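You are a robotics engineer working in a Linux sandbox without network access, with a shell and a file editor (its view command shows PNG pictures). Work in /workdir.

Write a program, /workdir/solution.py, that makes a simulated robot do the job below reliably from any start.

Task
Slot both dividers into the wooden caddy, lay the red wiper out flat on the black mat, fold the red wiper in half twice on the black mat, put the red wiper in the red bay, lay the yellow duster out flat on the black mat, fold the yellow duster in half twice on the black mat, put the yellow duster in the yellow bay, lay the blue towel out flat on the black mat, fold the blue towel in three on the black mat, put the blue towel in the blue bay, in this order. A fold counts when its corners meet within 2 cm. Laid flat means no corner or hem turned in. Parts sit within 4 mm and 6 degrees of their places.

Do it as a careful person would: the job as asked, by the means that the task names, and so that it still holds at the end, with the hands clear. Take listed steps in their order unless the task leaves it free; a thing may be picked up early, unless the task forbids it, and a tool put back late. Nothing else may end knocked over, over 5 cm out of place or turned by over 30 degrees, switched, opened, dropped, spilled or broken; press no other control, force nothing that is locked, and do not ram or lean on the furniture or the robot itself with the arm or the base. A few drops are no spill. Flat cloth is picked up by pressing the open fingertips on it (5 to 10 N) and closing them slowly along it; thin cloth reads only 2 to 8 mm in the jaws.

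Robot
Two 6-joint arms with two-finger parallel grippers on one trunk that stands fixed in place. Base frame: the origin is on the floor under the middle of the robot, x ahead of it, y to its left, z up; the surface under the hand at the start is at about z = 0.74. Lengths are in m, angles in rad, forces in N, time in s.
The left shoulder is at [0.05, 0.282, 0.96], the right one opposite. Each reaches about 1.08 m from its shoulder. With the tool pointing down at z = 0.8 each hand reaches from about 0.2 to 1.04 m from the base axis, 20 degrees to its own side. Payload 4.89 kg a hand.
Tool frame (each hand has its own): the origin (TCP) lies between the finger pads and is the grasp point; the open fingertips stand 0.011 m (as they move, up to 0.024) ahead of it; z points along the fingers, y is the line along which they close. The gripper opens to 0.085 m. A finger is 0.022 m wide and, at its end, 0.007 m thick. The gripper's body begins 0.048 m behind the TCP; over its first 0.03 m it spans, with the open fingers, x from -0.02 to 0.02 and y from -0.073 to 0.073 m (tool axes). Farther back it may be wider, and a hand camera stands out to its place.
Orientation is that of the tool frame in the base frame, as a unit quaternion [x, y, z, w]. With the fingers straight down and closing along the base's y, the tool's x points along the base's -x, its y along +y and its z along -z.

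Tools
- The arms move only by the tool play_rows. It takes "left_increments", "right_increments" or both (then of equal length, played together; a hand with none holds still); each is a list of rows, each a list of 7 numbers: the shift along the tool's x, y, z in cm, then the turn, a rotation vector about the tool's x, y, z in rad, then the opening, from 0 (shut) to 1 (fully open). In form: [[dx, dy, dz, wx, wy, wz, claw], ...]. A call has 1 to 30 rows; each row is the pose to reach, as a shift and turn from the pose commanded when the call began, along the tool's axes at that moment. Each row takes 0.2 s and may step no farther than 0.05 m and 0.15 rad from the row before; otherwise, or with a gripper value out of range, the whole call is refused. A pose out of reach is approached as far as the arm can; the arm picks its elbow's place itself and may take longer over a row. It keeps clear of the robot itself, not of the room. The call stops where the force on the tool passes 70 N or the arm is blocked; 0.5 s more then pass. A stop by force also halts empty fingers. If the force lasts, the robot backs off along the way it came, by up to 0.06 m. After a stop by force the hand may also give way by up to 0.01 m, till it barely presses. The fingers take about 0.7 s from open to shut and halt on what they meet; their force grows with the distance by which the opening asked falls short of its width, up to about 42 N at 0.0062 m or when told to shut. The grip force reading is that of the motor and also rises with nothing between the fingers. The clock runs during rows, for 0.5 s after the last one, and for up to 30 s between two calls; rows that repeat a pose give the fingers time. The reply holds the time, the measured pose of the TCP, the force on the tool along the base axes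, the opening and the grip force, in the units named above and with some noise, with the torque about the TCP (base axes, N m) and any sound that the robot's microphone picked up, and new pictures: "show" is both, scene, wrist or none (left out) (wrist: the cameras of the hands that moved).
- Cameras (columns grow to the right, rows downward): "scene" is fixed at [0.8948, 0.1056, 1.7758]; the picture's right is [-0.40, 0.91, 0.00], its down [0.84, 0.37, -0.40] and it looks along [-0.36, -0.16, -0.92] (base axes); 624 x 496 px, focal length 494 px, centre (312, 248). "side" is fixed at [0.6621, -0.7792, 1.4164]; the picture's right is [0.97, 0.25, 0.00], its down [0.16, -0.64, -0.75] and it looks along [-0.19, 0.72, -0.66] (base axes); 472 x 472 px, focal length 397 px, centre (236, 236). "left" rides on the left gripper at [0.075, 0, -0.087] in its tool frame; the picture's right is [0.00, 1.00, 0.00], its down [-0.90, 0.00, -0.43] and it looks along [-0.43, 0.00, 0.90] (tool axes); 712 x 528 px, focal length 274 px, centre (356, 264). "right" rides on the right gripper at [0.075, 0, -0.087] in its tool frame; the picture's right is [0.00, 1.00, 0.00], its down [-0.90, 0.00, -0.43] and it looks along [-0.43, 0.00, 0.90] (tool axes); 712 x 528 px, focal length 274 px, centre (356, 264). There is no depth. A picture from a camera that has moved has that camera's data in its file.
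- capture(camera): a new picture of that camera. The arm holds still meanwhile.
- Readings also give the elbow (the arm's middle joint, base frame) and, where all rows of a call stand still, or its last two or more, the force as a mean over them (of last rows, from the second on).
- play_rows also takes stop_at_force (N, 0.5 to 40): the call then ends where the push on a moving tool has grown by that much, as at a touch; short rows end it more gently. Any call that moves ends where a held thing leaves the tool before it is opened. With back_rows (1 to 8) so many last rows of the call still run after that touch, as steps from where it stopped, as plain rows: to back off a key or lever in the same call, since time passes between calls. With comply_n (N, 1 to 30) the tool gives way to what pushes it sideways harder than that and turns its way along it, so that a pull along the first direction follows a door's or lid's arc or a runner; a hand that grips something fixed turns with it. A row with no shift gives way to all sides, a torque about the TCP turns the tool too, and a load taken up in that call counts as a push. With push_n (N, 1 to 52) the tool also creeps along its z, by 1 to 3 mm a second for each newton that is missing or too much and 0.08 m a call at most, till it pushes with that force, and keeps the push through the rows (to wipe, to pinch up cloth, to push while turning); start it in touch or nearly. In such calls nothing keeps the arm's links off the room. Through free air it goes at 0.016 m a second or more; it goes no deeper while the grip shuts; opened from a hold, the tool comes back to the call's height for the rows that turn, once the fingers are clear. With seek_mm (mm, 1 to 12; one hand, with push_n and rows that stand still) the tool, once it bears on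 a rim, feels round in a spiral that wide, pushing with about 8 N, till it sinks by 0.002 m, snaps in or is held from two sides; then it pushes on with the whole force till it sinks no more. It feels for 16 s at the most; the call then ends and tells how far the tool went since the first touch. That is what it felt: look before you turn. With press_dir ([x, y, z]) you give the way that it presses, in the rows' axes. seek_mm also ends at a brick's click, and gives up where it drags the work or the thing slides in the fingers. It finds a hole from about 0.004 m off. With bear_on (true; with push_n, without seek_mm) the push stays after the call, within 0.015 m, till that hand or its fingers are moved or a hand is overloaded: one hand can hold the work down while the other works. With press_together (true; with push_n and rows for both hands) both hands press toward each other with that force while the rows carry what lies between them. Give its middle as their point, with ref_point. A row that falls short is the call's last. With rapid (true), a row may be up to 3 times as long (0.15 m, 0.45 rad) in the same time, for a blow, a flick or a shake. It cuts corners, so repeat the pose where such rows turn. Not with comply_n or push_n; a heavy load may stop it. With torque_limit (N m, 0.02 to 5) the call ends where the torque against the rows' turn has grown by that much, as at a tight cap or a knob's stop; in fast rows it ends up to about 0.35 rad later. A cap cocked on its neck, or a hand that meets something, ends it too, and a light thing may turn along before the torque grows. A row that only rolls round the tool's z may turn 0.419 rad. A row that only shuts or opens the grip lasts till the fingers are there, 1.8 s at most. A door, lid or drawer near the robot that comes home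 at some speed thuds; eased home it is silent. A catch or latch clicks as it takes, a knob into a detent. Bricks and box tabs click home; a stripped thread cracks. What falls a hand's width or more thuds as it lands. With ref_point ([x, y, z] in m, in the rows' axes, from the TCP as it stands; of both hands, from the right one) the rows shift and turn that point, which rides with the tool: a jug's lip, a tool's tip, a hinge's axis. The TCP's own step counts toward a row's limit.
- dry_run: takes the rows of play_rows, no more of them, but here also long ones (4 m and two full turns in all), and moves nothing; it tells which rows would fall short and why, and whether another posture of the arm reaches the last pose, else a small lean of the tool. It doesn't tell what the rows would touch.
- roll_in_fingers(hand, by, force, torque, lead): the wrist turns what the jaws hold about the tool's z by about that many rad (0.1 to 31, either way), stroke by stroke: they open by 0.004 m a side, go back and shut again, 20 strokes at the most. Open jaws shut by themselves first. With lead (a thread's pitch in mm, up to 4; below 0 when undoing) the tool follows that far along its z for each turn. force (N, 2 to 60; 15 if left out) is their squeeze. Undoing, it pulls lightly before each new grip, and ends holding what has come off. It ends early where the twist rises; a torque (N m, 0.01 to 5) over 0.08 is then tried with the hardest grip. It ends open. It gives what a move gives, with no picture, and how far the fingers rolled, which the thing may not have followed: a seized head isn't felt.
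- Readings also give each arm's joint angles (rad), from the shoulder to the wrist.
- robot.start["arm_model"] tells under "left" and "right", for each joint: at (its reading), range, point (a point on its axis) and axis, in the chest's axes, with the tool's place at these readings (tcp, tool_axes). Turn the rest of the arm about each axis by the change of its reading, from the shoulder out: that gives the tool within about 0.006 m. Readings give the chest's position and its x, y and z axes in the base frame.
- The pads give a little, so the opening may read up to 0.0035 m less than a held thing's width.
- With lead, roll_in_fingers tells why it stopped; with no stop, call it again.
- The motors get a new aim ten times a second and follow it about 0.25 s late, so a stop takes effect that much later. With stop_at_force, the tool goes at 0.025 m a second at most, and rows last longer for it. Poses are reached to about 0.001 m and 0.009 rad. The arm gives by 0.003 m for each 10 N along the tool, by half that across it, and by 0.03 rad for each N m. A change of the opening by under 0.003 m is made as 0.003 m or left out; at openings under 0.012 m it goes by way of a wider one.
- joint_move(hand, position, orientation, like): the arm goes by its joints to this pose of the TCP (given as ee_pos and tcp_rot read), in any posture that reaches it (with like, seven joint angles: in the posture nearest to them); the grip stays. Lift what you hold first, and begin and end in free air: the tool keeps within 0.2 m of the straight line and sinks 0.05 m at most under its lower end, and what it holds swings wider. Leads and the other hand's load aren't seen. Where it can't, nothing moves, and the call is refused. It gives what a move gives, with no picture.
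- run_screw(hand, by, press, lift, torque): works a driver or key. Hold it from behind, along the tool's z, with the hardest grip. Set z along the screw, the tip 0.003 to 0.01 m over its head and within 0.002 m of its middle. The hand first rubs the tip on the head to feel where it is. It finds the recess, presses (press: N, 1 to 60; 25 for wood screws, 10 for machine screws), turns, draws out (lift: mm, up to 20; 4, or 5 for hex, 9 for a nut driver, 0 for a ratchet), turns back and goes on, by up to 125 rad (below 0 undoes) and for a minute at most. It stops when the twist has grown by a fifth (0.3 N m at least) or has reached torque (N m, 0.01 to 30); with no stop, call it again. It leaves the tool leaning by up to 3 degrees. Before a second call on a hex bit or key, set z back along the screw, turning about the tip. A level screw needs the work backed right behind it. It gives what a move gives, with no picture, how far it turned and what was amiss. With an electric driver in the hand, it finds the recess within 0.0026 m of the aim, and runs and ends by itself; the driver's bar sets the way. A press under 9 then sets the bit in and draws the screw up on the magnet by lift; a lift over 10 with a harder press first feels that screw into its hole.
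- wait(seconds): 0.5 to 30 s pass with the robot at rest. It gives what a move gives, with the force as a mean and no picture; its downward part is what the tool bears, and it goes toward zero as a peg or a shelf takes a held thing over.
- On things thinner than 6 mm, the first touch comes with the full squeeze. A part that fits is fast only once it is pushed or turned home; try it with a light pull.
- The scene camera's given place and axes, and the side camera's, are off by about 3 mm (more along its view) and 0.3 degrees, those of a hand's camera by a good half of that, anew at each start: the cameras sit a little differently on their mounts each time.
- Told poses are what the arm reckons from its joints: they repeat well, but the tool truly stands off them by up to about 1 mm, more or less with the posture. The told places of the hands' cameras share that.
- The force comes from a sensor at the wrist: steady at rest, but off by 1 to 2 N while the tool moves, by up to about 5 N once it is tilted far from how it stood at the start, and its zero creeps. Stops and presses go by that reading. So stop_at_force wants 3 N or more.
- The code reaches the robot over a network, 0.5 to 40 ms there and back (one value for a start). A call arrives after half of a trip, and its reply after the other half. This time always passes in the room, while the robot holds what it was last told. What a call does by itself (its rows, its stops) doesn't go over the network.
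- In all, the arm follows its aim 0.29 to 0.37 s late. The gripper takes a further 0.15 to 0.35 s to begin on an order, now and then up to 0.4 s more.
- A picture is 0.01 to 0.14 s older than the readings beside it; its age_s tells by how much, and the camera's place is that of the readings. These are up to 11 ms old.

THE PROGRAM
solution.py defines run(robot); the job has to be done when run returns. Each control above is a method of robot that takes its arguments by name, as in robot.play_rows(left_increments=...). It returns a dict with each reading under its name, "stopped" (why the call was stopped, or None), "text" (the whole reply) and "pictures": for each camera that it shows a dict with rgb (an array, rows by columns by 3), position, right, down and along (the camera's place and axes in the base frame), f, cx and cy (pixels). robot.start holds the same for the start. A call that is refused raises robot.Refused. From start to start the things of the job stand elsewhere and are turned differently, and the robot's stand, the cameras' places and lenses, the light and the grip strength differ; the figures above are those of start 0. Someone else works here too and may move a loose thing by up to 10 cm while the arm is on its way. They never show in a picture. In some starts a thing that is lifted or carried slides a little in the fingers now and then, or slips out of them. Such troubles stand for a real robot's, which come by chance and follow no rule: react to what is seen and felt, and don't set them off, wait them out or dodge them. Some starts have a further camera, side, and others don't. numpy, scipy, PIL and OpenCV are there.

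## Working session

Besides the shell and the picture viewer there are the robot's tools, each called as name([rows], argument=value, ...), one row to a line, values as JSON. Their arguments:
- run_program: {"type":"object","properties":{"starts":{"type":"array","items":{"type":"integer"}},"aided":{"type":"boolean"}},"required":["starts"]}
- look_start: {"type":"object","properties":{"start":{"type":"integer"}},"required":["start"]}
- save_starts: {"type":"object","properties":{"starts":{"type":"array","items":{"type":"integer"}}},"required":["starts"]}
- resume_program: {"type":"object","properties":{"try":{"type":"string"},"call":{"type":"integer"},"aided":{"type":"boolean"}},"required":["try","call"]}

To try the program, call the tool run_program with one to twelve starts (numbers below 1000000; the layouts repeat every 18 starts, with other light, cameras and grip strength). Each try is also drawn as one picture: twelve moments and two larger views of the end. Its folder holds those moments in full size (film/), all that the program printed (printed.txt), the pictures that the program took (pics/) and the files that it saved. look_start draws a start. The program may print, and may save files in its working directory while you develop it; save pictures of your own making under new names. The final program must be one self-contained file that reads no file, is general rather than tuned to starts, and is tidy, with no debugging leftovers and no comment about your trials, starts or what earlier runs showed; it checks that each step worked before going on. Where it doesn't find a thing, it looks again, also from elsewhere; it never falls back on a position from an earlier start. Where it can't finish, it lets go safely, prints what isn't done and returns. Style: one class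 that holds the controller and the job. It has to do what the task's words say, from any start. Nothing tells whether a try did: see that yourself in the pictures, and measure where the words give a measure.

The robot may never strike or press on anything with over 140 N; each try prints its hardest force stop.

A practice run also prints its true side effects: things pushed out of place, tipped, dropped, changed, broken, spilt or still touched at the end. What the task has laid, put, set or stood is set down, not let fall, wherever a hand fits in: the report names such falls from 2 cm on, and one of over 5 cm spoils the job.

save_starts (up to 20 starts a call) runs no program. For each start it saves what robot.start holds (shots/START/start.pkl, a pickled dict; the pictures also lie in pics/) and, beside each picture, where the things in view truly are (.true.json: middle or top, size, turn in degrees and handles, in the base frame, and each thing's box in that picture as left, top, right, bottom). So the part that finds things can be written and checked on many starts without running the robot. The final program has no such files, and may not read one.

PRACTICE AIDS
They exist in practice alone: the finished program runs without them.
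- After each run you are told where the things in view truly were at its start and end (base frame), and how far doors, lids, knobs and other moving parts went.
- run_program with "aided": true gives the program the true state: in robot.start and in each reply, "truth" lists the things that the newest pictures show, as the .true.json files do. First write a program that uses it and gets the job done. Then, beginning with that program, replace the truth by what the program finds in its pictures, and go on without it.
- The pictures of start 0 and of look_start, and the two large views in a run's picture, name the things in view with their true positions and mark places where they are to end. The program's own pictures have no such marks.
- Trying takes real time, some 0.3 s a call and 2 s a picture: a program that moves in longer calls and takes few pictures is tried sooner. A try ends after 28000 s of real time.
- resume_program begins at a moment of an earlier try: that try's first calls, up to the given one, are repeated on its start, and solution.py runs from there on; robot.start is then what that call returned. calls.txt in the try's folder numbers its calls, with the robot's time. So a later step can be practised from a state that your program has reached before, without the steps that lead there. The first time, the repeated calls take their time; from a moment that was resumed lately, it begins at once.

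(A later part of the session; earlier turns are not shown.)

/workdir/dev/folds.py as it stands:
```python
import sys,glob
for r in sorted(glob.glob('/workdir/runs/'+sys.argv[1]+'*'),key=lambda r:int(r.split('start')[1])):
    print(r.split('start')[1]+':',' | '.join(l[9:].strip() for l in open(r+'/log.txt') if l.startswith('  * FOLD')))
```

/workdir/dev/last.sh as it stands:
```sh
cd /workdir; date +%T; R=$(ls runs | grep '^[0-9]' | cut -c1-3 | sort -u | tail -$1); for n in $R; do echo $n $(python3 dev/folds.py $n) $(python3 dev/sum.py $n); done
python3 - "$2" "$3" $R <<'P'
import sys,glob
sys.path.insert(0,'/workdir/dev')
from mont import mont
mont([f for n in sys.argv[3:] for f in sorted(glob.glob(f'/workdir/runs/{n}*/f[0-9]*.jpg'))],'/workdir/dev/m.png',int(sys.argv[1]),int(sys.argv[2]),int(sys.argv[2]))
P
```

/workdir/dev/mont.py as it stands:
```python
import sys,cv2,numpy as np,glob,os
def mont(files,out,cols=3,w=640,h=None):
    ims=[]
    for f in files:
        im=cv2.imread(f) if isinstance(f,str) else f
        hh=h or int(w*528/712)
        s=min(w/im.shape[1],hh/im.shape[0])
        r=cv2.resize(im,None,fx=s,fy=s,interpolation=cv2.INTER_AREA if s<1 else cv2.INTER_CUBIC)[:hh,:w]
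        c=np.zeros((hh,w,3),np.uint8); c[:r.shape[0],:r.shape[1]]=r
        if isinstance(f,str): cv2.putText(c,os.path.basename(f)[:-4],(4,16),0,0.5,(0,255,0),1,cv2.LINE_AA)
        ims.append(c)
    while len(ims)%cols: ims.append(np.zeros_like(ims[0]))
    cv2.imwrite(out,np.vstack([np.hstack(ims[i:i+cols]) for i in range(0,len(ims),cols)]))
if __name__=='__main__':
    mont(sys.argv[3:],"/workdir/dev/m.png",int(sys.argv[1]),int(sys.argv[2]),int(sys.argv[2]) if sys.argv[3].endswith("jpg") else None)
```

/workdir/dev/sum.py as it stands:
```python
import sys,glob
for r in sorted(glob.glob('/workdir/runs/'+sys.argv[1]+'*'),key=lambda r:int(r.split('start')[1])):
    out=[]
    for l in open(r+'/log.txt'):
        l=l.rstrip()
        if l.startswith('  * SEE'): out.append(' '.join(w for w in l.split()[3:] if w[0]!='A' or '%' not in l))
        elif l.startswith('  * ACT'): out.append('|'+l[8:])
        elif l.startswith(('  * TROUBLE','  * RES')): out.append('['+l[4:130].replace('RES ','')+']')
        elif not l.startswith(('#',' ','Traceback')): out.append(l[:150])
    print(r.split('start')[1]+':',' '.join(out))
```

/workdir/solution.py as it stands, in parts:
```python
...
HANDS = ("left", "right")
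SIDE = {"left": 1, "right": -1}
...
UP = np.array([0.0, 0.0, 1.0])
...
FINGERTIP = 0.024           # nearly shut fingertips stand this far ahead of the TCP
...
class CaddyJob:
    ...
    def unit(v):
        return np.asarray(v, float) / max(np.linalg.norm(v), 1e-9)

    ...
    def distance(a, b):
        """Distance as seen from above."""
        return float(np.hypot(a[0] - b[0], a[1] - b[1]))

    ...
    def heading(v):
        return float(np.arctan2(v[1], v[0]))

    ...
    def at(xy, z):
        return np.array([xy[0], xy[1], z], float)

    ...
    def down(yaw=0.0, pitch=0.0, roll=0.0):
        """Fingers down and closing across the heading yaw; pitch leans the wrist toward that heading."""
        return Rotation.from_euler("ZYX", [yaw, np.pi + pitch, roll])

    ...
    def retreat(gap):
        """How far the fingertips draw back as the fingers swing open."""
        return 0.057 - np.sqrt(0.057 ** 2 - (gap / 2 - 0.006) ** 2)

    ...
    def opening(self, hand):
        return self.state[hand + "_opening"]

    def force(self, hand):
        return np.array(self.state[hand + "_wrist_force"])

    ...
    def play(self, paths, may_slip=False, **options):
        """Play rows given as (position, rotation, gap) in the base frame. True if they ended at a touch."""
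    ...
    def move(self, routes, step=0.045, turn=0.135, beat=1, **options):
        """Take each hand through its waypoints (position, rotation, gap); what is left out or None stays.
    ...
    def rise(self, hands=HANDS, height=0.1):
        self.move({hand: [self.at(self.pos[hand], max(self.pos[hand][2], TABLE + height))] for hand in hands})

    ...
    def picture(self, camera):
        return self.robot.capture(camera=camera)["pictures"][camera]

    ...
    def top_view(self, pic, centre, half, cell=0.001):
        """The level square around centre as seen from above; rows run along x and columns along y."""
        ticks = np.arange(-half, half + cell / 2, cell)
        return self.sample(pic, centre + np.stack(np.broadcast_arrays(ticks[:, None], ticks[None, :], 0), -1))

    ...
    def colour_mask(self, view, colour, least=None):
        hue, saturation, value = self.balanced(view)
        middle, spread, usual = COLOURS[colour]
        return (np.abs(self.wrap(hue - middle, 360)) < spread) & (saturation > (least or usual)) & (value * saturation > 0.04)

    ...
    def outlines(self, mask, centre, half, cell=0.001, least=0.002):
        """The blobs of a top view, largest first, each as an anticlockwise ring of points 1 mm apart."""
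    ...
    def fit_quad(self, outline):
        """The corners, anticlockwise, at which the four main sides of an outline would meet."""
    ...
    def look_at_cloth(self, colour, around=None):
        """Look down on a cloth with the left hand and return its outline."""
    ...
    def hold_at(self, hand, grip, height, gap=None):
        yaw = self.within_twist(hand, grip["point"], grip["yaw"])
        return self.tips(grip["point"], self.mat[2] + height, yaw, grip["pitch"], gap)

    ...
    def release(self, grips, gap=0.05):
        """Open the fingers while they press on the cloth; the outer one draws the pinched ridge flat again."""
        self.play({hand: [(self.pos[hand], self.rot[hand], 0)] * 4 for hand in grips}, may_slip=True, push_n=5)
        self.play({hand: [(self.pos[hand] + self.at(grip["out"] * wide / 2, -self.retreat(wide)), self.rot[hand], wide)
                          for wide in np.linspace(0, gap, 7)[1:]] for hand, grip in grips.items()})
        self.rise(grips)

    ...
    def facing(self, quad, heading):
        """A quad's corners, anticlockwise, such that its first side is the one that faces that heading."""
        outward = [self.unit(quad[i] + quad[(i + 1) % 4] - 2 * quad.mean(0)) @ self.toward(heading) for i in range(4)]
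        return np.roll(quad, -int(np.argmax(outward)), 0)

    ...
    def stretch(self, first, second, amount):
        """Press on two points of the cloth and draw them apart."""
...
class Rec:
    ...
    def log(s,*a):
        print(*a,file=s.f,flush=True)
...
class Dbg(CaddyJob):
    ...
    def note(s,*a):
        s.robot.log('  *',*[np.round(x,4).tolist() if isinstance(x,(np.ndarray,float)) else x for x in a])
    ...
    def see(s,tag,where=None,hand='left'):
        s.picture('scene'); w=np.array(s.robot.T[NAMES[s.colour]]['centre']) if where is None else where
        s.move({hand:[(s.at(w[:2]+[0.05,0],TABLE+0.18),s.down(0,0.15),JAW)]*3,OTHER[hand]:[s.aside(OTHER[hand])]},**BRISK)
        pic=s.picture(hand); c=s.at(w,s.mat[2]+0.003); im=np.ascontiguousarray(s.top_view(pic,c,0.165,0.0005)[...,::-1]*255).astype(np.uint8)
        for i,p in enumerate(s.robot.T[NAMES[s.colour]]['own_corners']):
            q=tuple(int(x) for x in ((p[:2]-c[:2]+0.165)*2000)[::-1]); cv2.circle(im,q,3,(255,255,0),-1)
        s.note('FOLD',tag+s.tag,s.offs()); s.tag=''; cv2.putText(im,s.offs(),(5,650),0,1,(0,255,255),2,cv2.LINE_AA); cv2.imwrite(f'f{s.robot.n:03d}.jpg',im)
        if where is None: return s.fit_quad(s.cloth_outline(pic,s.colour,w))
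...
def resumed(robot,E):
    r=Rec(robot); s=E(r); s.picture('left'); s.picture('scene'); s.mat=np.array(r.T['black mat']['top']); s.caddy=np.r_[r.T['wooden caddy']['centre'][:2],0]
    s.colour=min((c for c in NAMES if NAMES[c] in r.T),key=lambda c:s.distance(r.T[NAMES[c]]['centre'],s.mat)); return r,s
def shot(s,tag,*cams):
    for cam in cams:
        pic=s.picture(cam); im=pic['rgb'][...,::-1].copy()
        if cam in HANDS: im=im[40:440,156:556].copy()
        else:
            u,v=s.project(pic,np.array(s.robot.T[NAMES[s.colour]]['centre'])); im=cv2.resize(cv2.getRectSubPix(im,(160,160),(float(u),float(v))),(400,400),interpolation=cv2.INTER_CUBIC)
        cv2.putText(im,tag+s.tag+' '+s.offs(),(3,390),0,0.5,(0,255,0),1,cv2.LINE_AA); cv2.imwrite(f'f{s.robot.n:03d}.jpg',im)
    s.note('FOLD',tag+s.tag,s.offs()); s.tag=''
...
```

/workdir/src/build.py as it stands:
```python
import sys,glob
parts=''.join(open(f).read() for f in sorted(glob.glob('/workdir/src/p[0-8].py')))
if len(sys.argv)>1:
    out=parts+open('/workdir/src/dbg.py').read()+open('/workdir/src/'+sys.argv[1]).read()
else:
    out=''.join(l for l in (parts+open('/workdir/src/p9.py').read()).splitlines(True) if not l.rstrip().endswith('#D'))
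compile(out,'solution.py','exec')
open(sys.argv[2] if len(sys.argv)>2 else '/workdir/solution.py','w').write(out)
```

View /workdir/dev/m.png

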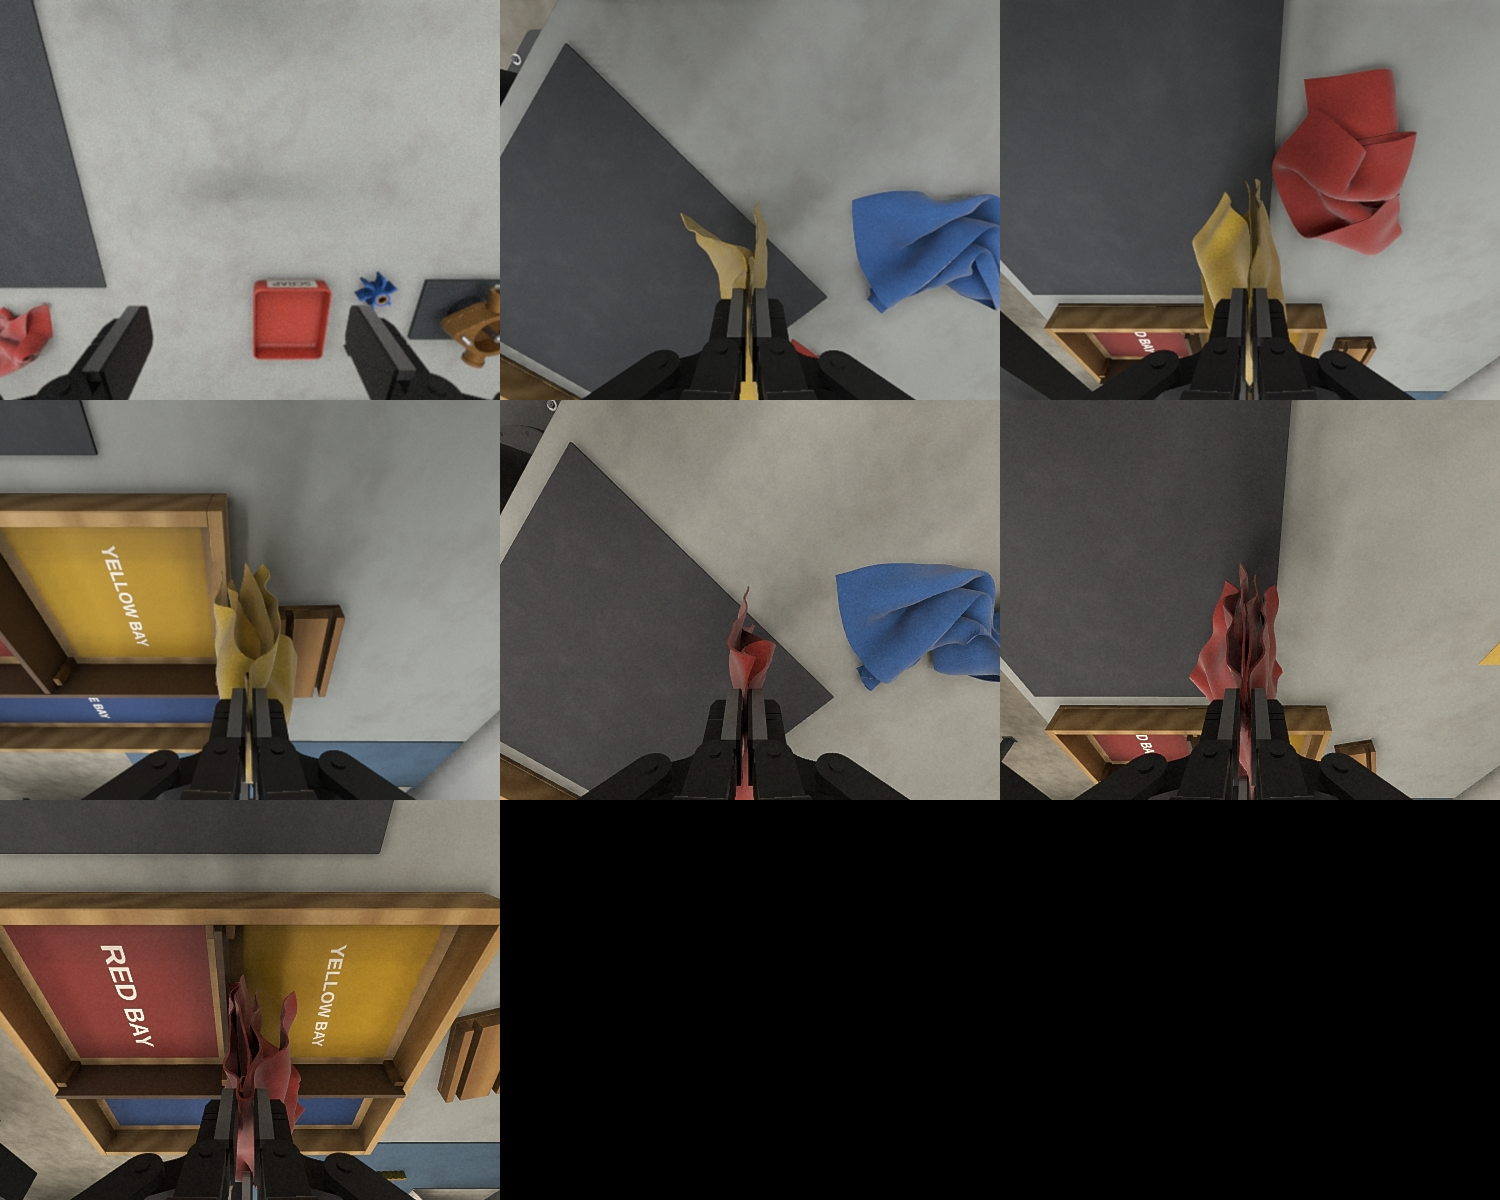

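```bash
cd /workdir && cat > src/e39.py <<'E'
class E(Dbg):
    def tpinch(s,grips,layers=1,force=6):
        s.move({h:[s.hold_at(h,g,z-s.retreat(g['gap'])*np.cos(g['pitch']),g['gap']) for z in (0.07,0.015,0.002+0.0012*layers)] for h,g in grips.items()})
        s.play({h:[(s.pos[h]+s.at(g['give'],0)*f,s.rot[h],g['gap']*(1-f)) for f in (0,0,0,0,1,1)] for h,g in grips.items()},push_n=force)
        s.move({h:[s.pos[h]+UP*0.02] for h in grips},may_slip=True)
        s.tag+=' o'+'/'.join(f'{s.opening(h)*1000:.1f}' for h in grips)
    def widths(s,hands,q):
        c=s.at(q.mean(0),s.mat[2]+0.003); views=[s.top_view(s.picture(h),c,0.2) for h in hands]; masks=[s.colour_mask(v,s.colour) for v in views]
        o=s.outlines(np.any(masks,0),c,0.2)[0]; k=s.facing(s.fit_quad(o),s.heading(q[0]+q[1]-q[2]-q[3]))
        w=np.array([s.distance(k[i],k[3-i]) for i in (0,1)]); u=s.unit(q[2]+q[3]-q[0]-q[1])
        s.note('FOLD','W',np.int32(w*1000),'slid',np.int32((k[2:]-q[2:])@u*1000)); return w
    def arc(s,grips,high,low=0.009):
        s.move({h:[s.hold_at(h,dict(g,point=(g['from']+g['end'])/2+(g['from']-g['end'])/2*np.cos(f),pitch=g['pitch']+(g['p1']-g['pitch'])*min(f/1.8,1),yaw=g['yaw']+g.get('dy',0)*min(f/2.4,1)),
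                             0.009+(low-0.009)*f/np.pi+high*np.sin(f)) for f in np.radians((30,50,70,90,110,130,150,165,180))] for h,g in grips.items()},step=0.03)
        for g in grips.values(): g.update(point=g['end'],pitch=g['p1'],yaw=g['yaw']+g.pop('dy',0)); g['from']=g['end']
    def finger(s,p,rot,gap,way):
        y=np.sign(rot.apply([0,1,0])[:2]@way)
        return p-rot.apply([0,y*(gap/2+0.0035),FINGERTIP-s.retreat(gap)]),rot,gap
    def pinplough(s,pins,w,yaws):
        R=lambda h,a:Rotation.from_rotvec(np.cross(s.at(w,0),UP)*a)*s.down(yaws[h])
        s.move({h:[s.finger(s.at(p,s.mat[2]+z),R(h,0.06),0.013,-w) for z in (0.06,0.015,0.005)] for h,p in pins.items()})
        s.play({h:[(s.pos[h],s.rot[h],0.013)]*5 for h in pins},push_n=5)
        P={h:s.pos[h]-s.finger(np.zeros(3),s.rot[h],0.013,-w)[0] for h in pins}
        s.shot('pin','left')
        s.play({h:[s.finger(P[h],R(h,a),g,-w) for g,a in ((.02,.05),(.028,.05),(.036,.06),(.044,.08),(.052,.1))] for h in pins})
        s.tag+=' F'+'/'.join(f'{s.force(h)[2]:.0f}' for h in pins); s.shot('mid','left')
        s.play({h:[s.finger(P[h],R(h,a),g,-w) for g,a in ((.06,.12),(.068,.12),(.076,.1),(.085,.06),(.085,.05))] for h in pins})
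        s.tag+=' F'+'/'.join(f'{s.force(h)[2]:.0f}' for h in pins); s.shot('end','left'); s.rise(pins)
def run(robot):
    r,s=resumed(robot,E)
    try:
        o=s.look_at_cloth(s.colour); q=s.facing(s.fit_quad(o),np.pi); s.way=-s.unit(q[2:].mean(0)-q[:2].mean(0)); grips={}; w=-s.way
        far=s.mat[0]>0.45; s.note('FOLD',V,np.round(q[[0,3],0],2))
        p0,p1,short,low=((-0.55,0.65,0.07,0.03) if far else (-0.15,1.05,0.07,0.03)) if V=='P' else (0,0,0.09,0.009)
        for h,i in zip(HANDS,(0,1)):
            inw=s.unit(q[1-i]-q[i]); give=inw*0.02; p=o[np.linalg.norm(o-q[i]-inw*0.028,axis=1).argmin()]+w*(0.01-0.012*p0)
            grips[h]={'from':p+give,**dict(point=p,give=give,gap=0.04,pitch=p0,p1=p1,yaw=s.heading(w),end=q[3-i]+inw*0.046-w*short,out=-inw)}
        s.tpinch(grips); s.arc(grips,0.075,low); s.widths(HANDS,q); s.shot('held','left','scene')
        if V=='P':
            s.move({h:[(None,None,0.05)]*3+[s.pos[h]+s.at(w*0.03,0.04)] for h in HANDS}); s.rise()
            k=s.facing(s.see('f1'),0)
            s.stretch(*[k[i]+s.unit(k[1-i]-k[i])*0.016-w*0.014 for i in (0,1)],0.03); s.see('str')
        else:
            s.release(grips); s.see('f1')
            s.pinplough({h:g['end']-w*0.045+g['out']*0.005 for h,g in grips.items()},w,{h:s.heading(w)-SIDE[h]*np.pi/2 for h in HANDS}); s.see('pl')
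    except Exception: r.log(traceback.format_exc())
E
cat > dev/v.sh <<'E'
cd /workdir; python3 src/build.py $1; shift; for a in "$@"; do echo "$a" >> solution.py; done
E
sh dev/v.sh e39.py "V='P'"
```

```text
(no output)
```

resume_program(try="030_start5", call=127, aided=true)

```text
start 5: the program ran to its end; ended at 203 s after 6 calls; force stops 1, the hardest at 70 N; side effects: wp duster is still touched; picture: runs/039_start5/film.png
truly, at the start (base frame, m): long divider middle [0.761, -0.22, 0.772], turned -88.0 degrees; short divider middle [0.721, -0.221, 0.772], turned -88.0 degrees; red wiper middle [0.653, 0.142, 0.754], its own corners [[0.596, 0.221, 0.741], [0.612, 0.161, 0.741], [0.692, 0.138, 0.763], [0.605, 0.202, 0.748]], 25% lying open; black mat top [0.412, 0.125, 0.744], turned -90.0 degrees; red bay top [0.372, -0.155, 0.746], turned -90.0 degrees; yellow duster middle [0.87, 0.131, 0.754], its own corners [[0.867, 0.245, 0.743], [0.844, 0.157, 0.74], [0.877, -0.004, 0.741], [0.867, 0.17, 0.76]], 21% lying open; yellow bay top [0.562, -0.155, 0.746], turned -90.0 degrees; blue towel middle [0.619, 0.416, 0.759], its own corners [[0.63, 0.484, 0.744], [0.669, 0.4, 0.741], [0.603, 0.33, 0.741], [0.506, 0.376, 0.741]], 27% lying open; blue bay top [0.467, -0.31, 0.746], turned -90.0 degrees; divider rest middle [0.741, -0.221, 0.752], turned -88.0 degrees; wooden caddy middle [0.467, -0.225, 0.762], turned -90.0 degrees; red scrap tray middle [0.627, 0.565, 0.756], turned -90.0 degrees
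truly, at the end (base frame, m): long divider middle [0.468, -0.241, 0.77], turned -180.0 degrees; short divider middle [0.467, -0.155, 0.77], turned -90.0 degrees; red wiper middle [0.652, 0.142, 0.754], its own corners [[0.596, 0.221, 0.741], [0.612, 0.161, 0.741], [0.692, 0.138, 0.764], [0.605, 0.204, 0.747]], 25% lying open; black mat top [0.412, 0.125, 0.744], turned -90.0 degrees; red bay top [0.372, -0.156, 0.746], turned -90.0 degrees; yellow duster middle [0.418, 0.133, 0.747], its own corners [[0.549, 0.016, 0.745], [0.302, 0.036, 0.744], [0.293, 0.204, 0.744], [0.531, 0.267, 0.745]], 87% lying open; yellow bay top [0.562, -0.156, 0.746], turned -90.0 degrees; blue towel middle [0.619, 0.416, 0.759], its own corners [[0.63, 0.484, 0.744], [0.669, 0.4, 0.741], [0.603, 0.33, 0.741], [0.506, 0.376, 0.741]], 27% lying open; blue bay top [0.467, -0.311, 0.746], turned -90.0 degrees; wooden caddy middle [0.467, -0.225, 0.762], turned -90.0 degrees
```

```bash
cd /workdir && sh dev/v.sh e39.py "V='Q'"
```

```text
(no output)
```

resume_program(try="030_start8", call=182, aided=true)

```text
start 8: the program ran to its end; ended at 303 s after 29 calls; force stops 0; side effects: none; picture: runs/040_start8/film.png
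truly, at the start (base frame, m): long divider middle [0.869, -0.218, 0.772], turned -72.0 degrees; short divider middle [0.831, -0.231, 0.772], turned -72.0 degrees; red wiper middle [0.775, 0.136, 0.758], its own corners [[0.716, 0.223, 0.758], [0.71, 0.139, 0.742], [0.831, 0.101, 0.741], [0.793, 0.208, 0.741]], 24% lying open; black mat top [0.512, 0.125, 0.744], turned -90.0 degrees; red bay top [0.472, -0.155, 0.746], turned -90.0 degrees; yellow duster middle [0.973, 0.147, 0.753], its own corners [[0.956, 0.261, 0.741], [0.949, 0.17, 0.74], [0.94, 0.021, 0.741], [0.976, 0.175, 0.763]], 23% lying open; yellow bay top [0.662, -0.155, 0.746], turned -90.0 degrees; blue towel middle [0.685, 0.417, 0.757], its own corners [[0.704, 0.509, 0.741], [0.726, 0.397, 0.741], [0.666, 0.329, 0.741], [0.572, 0.373, 0.741]], 26% lying open; blue bay top [0.567, -0.31, 0.746], turned -90.0 degrees; long stitching lock middle [0.722, -0.59, 0.748], turned -90.0 degrees; short stitching lock middle [0.722, -0.54, 0.748], turned -96.0 degrees; medium stitching lock middle [0.722, -0.64, 0.748], turned -84.0 degrees; red scrap tray middle [0.727, 0.565, 0.756], turned -90.0 degrees
truly, at the end (base frame, m): long divider middle [0.567, -0.241, 0.77], turned 0.0 degrees; short divider middle [0.567, -0.155, 0.77], turned 90.0 degrees; red wiper middle [0.587, 0.173, 0.747], its own corners [[0.639, 0.292, 0.754], [0.636, 0.305, 0.748], [0.673, 0.071, 0.75], [0.641, 0.055, 0.753]], 52% lying open; black mat top [0.512, 0.125, 0.744], turned -90.0 degrees; red bay top [0.472, -0.155, 0.746], turned -90.0 degrees; yellow duster middle [0.973, 0.147, 0.753], its own corners [[0.956, 0.261, 0.741], [0.949, 0.17, 0.74], [0.94, 0.021, 0.741], [0.976, 0.175, 0.763]], 23% lying open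; yellow bay top [0.662, -0.155, 0.746], turned -90.0 degrees; blue towel middle [0.685, 0.417, 0.757], its own corners [[0.704, 0.509, 0.741], [0.726, 0.397, 0.741], [0.666, 0.329, 0.741], [0.572, 0.373, 0.741]], 26% lying open; blue bay top [0.567, -0.31, 0.746], turned -90.0 degrees; wooden caddy middle [0.567, -0.225, 0.762], turned -90.0 degrees; divider rest middle [0.849, -0.224, 0.752], turned -72.0 degrees; short stitching lock middle [0.722, -0.54, 0.748], turned -96.0 degrees; red scrap tray middle [0.727, 0.565, 0.756], turned -90.0 degrees
```

```bash
cd /workdir && sh dev/last.sh 2 4 400; grep -A12 Traceback runs/039*/log.txt runs/040*/log.txt | tail -20
```

```text
08:29:28
039 5: P [0.29, 0.54] 5: 95% RuntimeError: stopped in row 6 (left hand): the force on the tool passed its limit at 70 N (the readings are from after the stop); the commanded pose
040 8: Q [0.39, 0.65] | W [120, 132] slid [0, -10] | held o2.4/7.9 01:-95,-32 32:-106,34 h23 | f1 01:-99,-18 32:-107,-7 h17 | pin 01:-99,-19 32:-107,-7 h18 | mid F1/1 01:-85,-31 32:-95,-21 h21 | end F0/1 01:-33,-36 32:-41,0 h45 | pl 01:2,-13 32:-33,-15 h16 8: 95%
runs/039_start5/log.txt:Traceback (most recent call last):
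runs/039_start5/log.txt-  File "solution.py", line 1204, in run
runs/039_start5/log.txt-    s.tpinch(grips); s.arc(grips,0.075,low); s.widths(HANDS,q); s.shot('held','left','scene')
runs/039_start5/log.txt-    ~~~~~~~~^^^^^^^
runs/039_start5/log.txt-  File "solution.py", line 1170, in tpinch
runs/039_start5/log.txt-    s.play({h:[(s.pos[h]+s.at(g['give'],0)*f,s.rot[h],g['gap']*(1-f)) for f in (0,0,0,0,1,1)] for h,g in grips.items()},push_n=force)
runs/039_start5/log.txt-    ~~~~~~^^^^^^^^^^^^^^^^^^^^^^^^^^^^^^^^^^^^^^^^^^^^^^^^^^^^^^^^^^^^^^^^^^^^^^^^^^^^^^^^^^^^^^^^^^^^^^^^^^^^^^^^^^^^^^^^^^^^^^^^^^^
runs/039_start5/log.txt-  File "solution.py", line 177, in play
runs/039_start5/log.txt-    raise RuntimeError(stopped or "a pose is out of reach")
runs/039_start5/log.txt-RuntimeError: stopped in row 6 (left hand): the force on the tool passed its limit at 70 N (the readings are from after the stop); the commanded pose is now the measured one
runs/039_start5/log.txt-
```

View /workdir/dev/m.png

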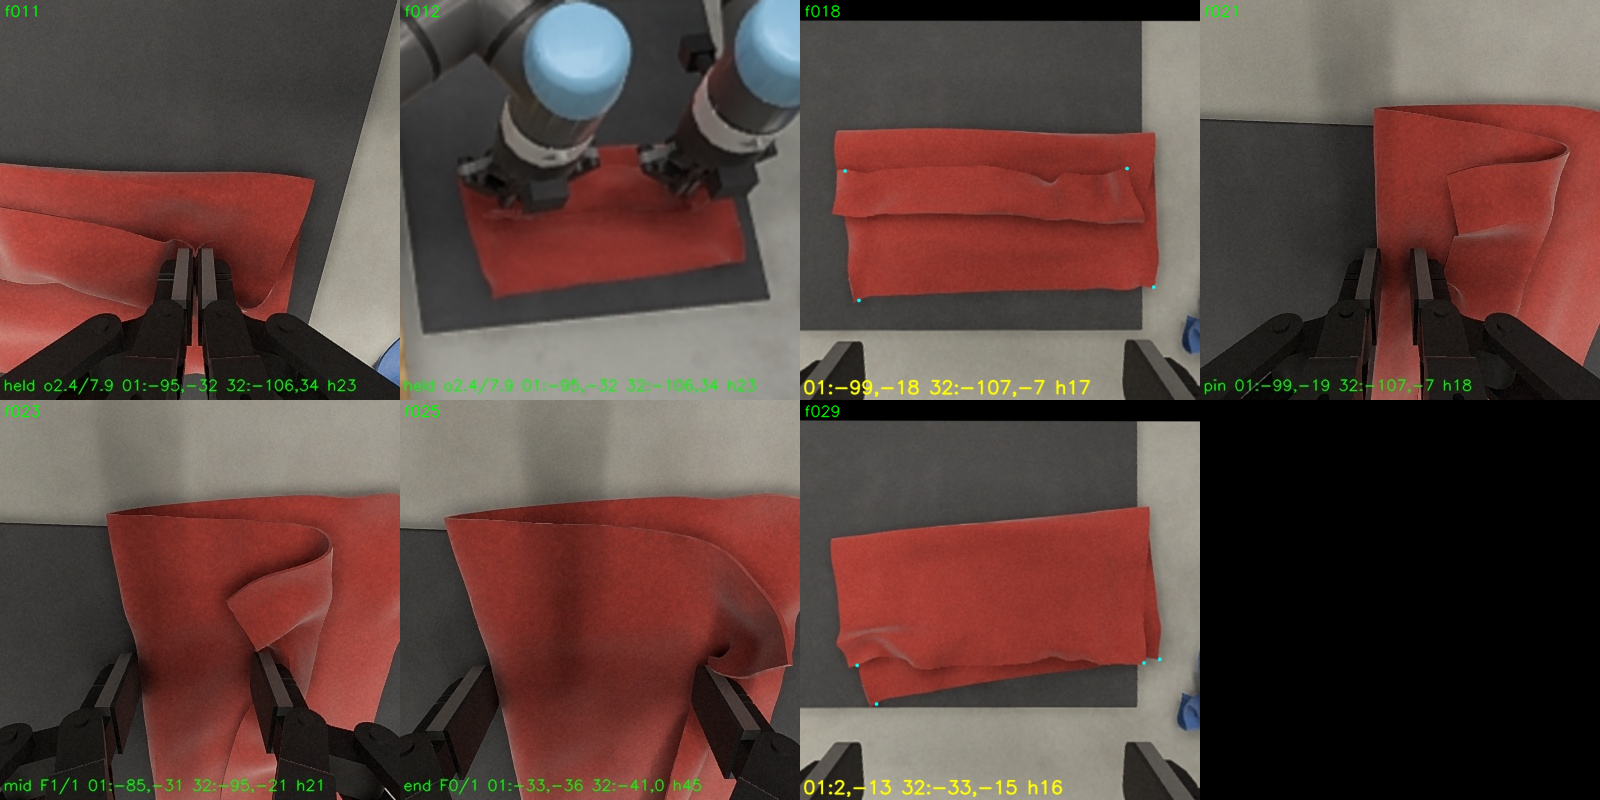

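```bash
cd /workdir
python3 - <<'E'
s=open('/workdir/src/e39.py').read()
s=s[:s.index('def run(robot)')].replace("        s.shot('pin','left')\n","").replace("; s.shot('mid','left')","")
open('/workdir/src/x39.py','w').write(s)
b=open('/workdir/src/build.py').read().replace("+open('/workdir/src/'+sys.argv[1]).read()","+''.join(open('/workdir/src/'+f).read() for f in sys.argv[1].split('+'))")
open('/workdir/src/build.py','w').write(b)
E
cat > src/e41.py <<'E'
def servo(s,grips,q,w,low,target=0.122):
    for _ in range(4):
        e=s.widths(list(grips),q)-target
        if e.mean()<0.003 and (e.max()<0.004 or len(grips)==1): break
        for g,x in zip(grips.values(),e if len(grips)>1 else [e.mean()]): g['end']=g['end']+w*1.8*np.clip(x,-0.02,0.03)
        s.arc(grips,0.02,low)
def run(robot):
    r,s=resumed(robot,E)
    try:
        o=s.look_at_cloth(s.colour); q=s.facing(s.fit_quad(o),np.pi); s.way=-s.unit(q[2:].mean(0)-q[:2].mean(0)); grips={}; w=-s.way
        far=s.mat[0]>0.45; s.note('FOLD',V,np.int32(1000*np.linalg.norm(q-np.roll(q,-1,0),axis=1)),np.int32(1000*np.linalg.norm(q[:2]-q[2:],axis=1)))
        p0,p1,short,low=((-0.55,0.65,0.075,0.03) if far else (0,1.05,0.075,0.03)) if V=='P' else (0,0,0.105,0.009)
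        for h,i in zip(HANDS,(0,1)):
            inw=s.unit(q[1-i]-q[i]); give=inw*0.02; p=o[np.linalg.norm(o-q[i]-inw*0.03,axis=1).argmin()]+w*0.013
            grips[h]={'from':p+give,**dict(point=p,give=give,gap=0.04,pitch=p0,p1=p1,yaw=s.heading(w),end=q[3-i]+inw*0.048-w*short,out=-inw)}
        s.tpinch(grips); s.arc(grips,0.075,low); servo(s,grips,q,w,low)
        if V=='P':
            s.shot('held','left','scene'); s.move({h:[(None,None,0.05)]*3+[s.pos[h]+s.at(w*0.03,0.04)] for h in HANDS}); s.rise()
            k=s.facing(s.see('f1'),0)
            s.stretch(*[k[i]+s.unit(k[1-i]-k[i])*0.022-w*0.022 for i in (0,1)],0.03); s.see('str')
        else:
            s.release(grips)
            s.pinplough({h:g['end']-w*0.04+g['out']*0.005 for h,g in grips.items()},w,{h:s.heading(w)-SIDE[h]*np.pi/2 for h in HANDS})
            q=s.facing(s.see('pl'),-np.pi/2); w=s.unit(q[2:].mean(0)-q[:2].mean(0)); s.way=-w
            p=q[:2].mean(0)+w*0.018; grips={'left':{'from':p,**dict(point=p,give=0*p,gap=0.045,pitch=0,p1=0,yaw=s.heading(w),end=q[2:].mean(0)-w*0.105,out=0*p)}}
            s.tpinch(grips,2,10); s.arc(grips,0.075); servo(s,grips,q,w,0.012); s.shot('held','left'); s.release(grips); s.see('f2')
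            s.pinplough({h:g['end']-w*0.045 for h,g in grips.items()},w,{'left':s.heading(w)-np.pi/2}); s.see('pl')
    except Exception: r.log(traceback.format_exc())
E
sh dev/v.sh x39.py+e41.py "V='Q'"
```

```text
(no output)
```

resume_program(try="030_start5", call=127, aided=true)

```text
start 5: the program ran to its end; ended at 257 s after 43 calls; force stops 0; side effects: none; picture: runs/041_start5/film.png
truly, at the start (base frame, m): long divider middle [0.761, -0.22, 0.772], turned -88.0 degrees; short divider middle [0.721, -0.221, 0.772], turned -88.0 degrees; red wiper middle [0.653, 0.142, 0.754], its own corners [[0.596, 0.221, 0.741], [0.612, 0.161, 0.741], [0.692, 0.138, 0.763], [0.605, 0.202, 0.748]], 25% lying open; black mat top [0.412, 0.125, 0.744], turned -90.0 degrees; red bay top [0.372, -0.155, 0.746], turned -90.0 degrees; yellow duster middle [0.87, 0.131, 0.754], its own corners [[0.867, 0.245, 0.743], [0.844, 0.157, 0.74], [0.877, -0.004, 0.741], [0.867, 0.17, 0.76]], 21% lying open; yellow bay top [0.562, -0.155, 0.746], turned -90.0 degrees; blue towel middle [0.619, 0.416, 0.759], its own corners [[0.63, 0.484, 0.744], [0.669, 0.4, 0.741], [0.603, 0.33, 0.741], [0.506, 0.376, 0.741]], 27% lying open; blue bay top [0.467, -0.31, 0.746], turned -90.0 degrees; divider rest middle [0.741, -0.221, 0.752], turned -88.0 degrees; wooden caddy middle [0.467, -0.225, 0.762], turned -90.0 degrees; red scrap tray middle [0.627, 0.565, 0.756], turned -90.0 degrees
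truly, at the end (base frame, m): long divider middle [0.468, -0.241, 0.77], turned -180.0 degrees; short divider middle [0.467, -0.155, 0.77], turned -90.0 degrees; red wiper middle [0.652, 0.142, 0.754], its own corners [[0.596, 0.221, 0.741], [0.612, 0.162, 0.741], [0.692, 0.138, 0.763], [0.606, 0.204, 0.748]], 25% lying open; black mat top [0.412, 0.125, 0.744], turned -90.0 degrees; red bay top [0.372, -0.156, 0.746], turned -90.0 degrees; yellow duster middle [0.488, 0.209, 0.754], its own corners [[0.562, 0.204, 0.745], [0.469, 0.194, 0.781], [0.447, 0.272, 0.762], [0.553, 0.278, 0.745]], 22% lying open; yellow bay top [0.562, -0.156, 0.746], turned -90.0 degrees; blue towel middle [0.619, 0.416, 0.759], its own corners [[0.63, 0.484, 0.744], [0.669, 0.4, 0.741], [0.603, 0.33, 0.741], [0.506, 0.376, 0.741]], 27% lying open; blue bay top [0.467, -0.311, 0.746], turned -90.0 degrees; wooden caddy middle [0.467, -0.225, 0.762], turned -90.0 degrees; divider rest middle [0.741, -0.221, 0.752], turned -88.0 degrees; red scrap tray middle [0.627, 0.565, 0.756], turned -90.0 degrees; short stitching lock middle [0.622, -0.54, 0.748], turned -96.0 degrees
```

```bash
cd /workdir && sh dev/v.sh x39.py+e41.py "V='P'"
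```

```text
(no output)
```

resume_program(try="030_start8", call=182, aided=true)

```text
start 8: the program ran to its end; ended at 311 s after 32 calls; force stops 0; side effects: none; picture: runs/042_start8/film.png
truly, at the start (base frame, m): long divider middle [0.869, -0.218, 0.772], turned -72.0 degrees; short divider middle [0.831, -0.231, 0.772], turned -72.0 degrees; red wiper middle [0.775, 0.136, 0.758], its own corners [[0.716, 0.223, 0.758], [0.71, 0.139, 0.742], [0.831, 0.101, 0.741], [0.793, 0.208, 0.741]], 24% lying open; black mat top [0.512, 0.125, 0.744], turned -90.0 degrees; red bay top [0.472, -0.155, 0.746], turned -90.0 degrees; yellow duster middle [0.973, 0.147, 0.753], its own corners [[0.956, 0.261, 0.741], [0.949, 0.17, 0.74], [0.94, 0.021, 0.741], [0.976, 0.175, 0.763]], 23% lying open; yellow bay top [0.662, -0.155, 0.746], turned -90.0 degrees; blue towel middle [0.685, 0.417, 0.757], its own corners [[0.704, 0.509, 0.741], [0.726, 0.397, 0.741], [0.666, 0.329, 0.741], [0.572, 0.373, 0.741]], 26% lying open; blue bay top [0.567, -0.31, 0.746], turned -90.0 degrees; long stitching lock middle [0.722, -0.59, 0.748], turned -90.0 degrees; short stitching lock middle [0.722, -0.54, 0.748], turned -96.0 degrees; medium stitching lock middle [0.722, -0.64, 0.748], turned -84.0 degrees; red scrap tray middle [0.727, 0.565, 0.756], turned -90.0 degrees
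truly, at the end (base frame, m): long divider middle [0.567, -0.241, 0.77], turned 0.0 degrees; short divider middle [0.567, -0.155, 0.77], turned 90.0 degrees; red wiper middle [0.595, 0.145, 0.748], its own corners [[0.659, 0.269, 0.751], [0.639, 0.277, 0.752], [0.654, 0.023, 0.75], [0.666, 0.036, 0.759]], 51% lying open; black mat top [0.512, 0.125, 0.744], turned -90.0 degrees; red bay top [0.472, -0.155, 0.746], turned -90.0 degrees; yellow duster middle [0.973, 0.147, 0.753], its own corners [[0.956, 0.261, 0.741], [0.949, 0.17, 0.74], [0.94, 0.021, 0.741], [0.976, 0.175, 0.763]], 23% lying open; yellow bay top [0.662, -0.155, 0.746], turned -90.0 degrees; blue towel middle [0.685, 0.417, 0.757], its own corners [[0.704, 0.509, 0.741], [0.726, 0.397, 0.741], [0.666, 0.329, 0.741], [0.572, 0.373, 0.741]], 26% lying open; blue bay top [0.567, -0.31, 0.746], turned -90.0 degrees; wooden caddy middle [0.567, -0.225, 0.762], turned -90.0 degrees; divider rest middle [0.849, -0.224, 0.752], turned -72.0 degrees; short stitching lock middle [0.722, -0.54, 0.748], turned -96.0 degrees
```

```bash
cd /workdir && sh dev/last.sh 2 5 360
```

```text
08:35:32
041 5: Q [245, 247, 256, 247] [353, 350] | W [109, 124] slid [-12, -17] | end o2.1/2.3 F9/5 F4/3 01:85,-26 32:79,3 h18 | pl 01:105,-22 32:101,0 h21 | W [53, 59] slid [-72, -74] | held o2.7 01:-45,-33 32:5,-103 h41 | f2 01:-34,-80 32:-6,-104 h40 | end F5 F4 -39,-47 -38,31 36,61 42,-45 =133 h46 | pl -33,-54 -43,38 35,61 41,-45 =135 h45 5: 95%
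042 8: P [256, 243, 253, 256] [354, 359] | W [144, 154] slid [1, -8] | W [129, 127] slid [4, -7] | W [126, 122] slid [4, -6] | W [121, 122] slid [5, -5] | held o1.5/1.5 01:-26,-35 32:-28,38 h47 | f1 01:18,-13 32:11,27 h35 | str 01:20,-9 32:13,12 h15 8: 95%
```

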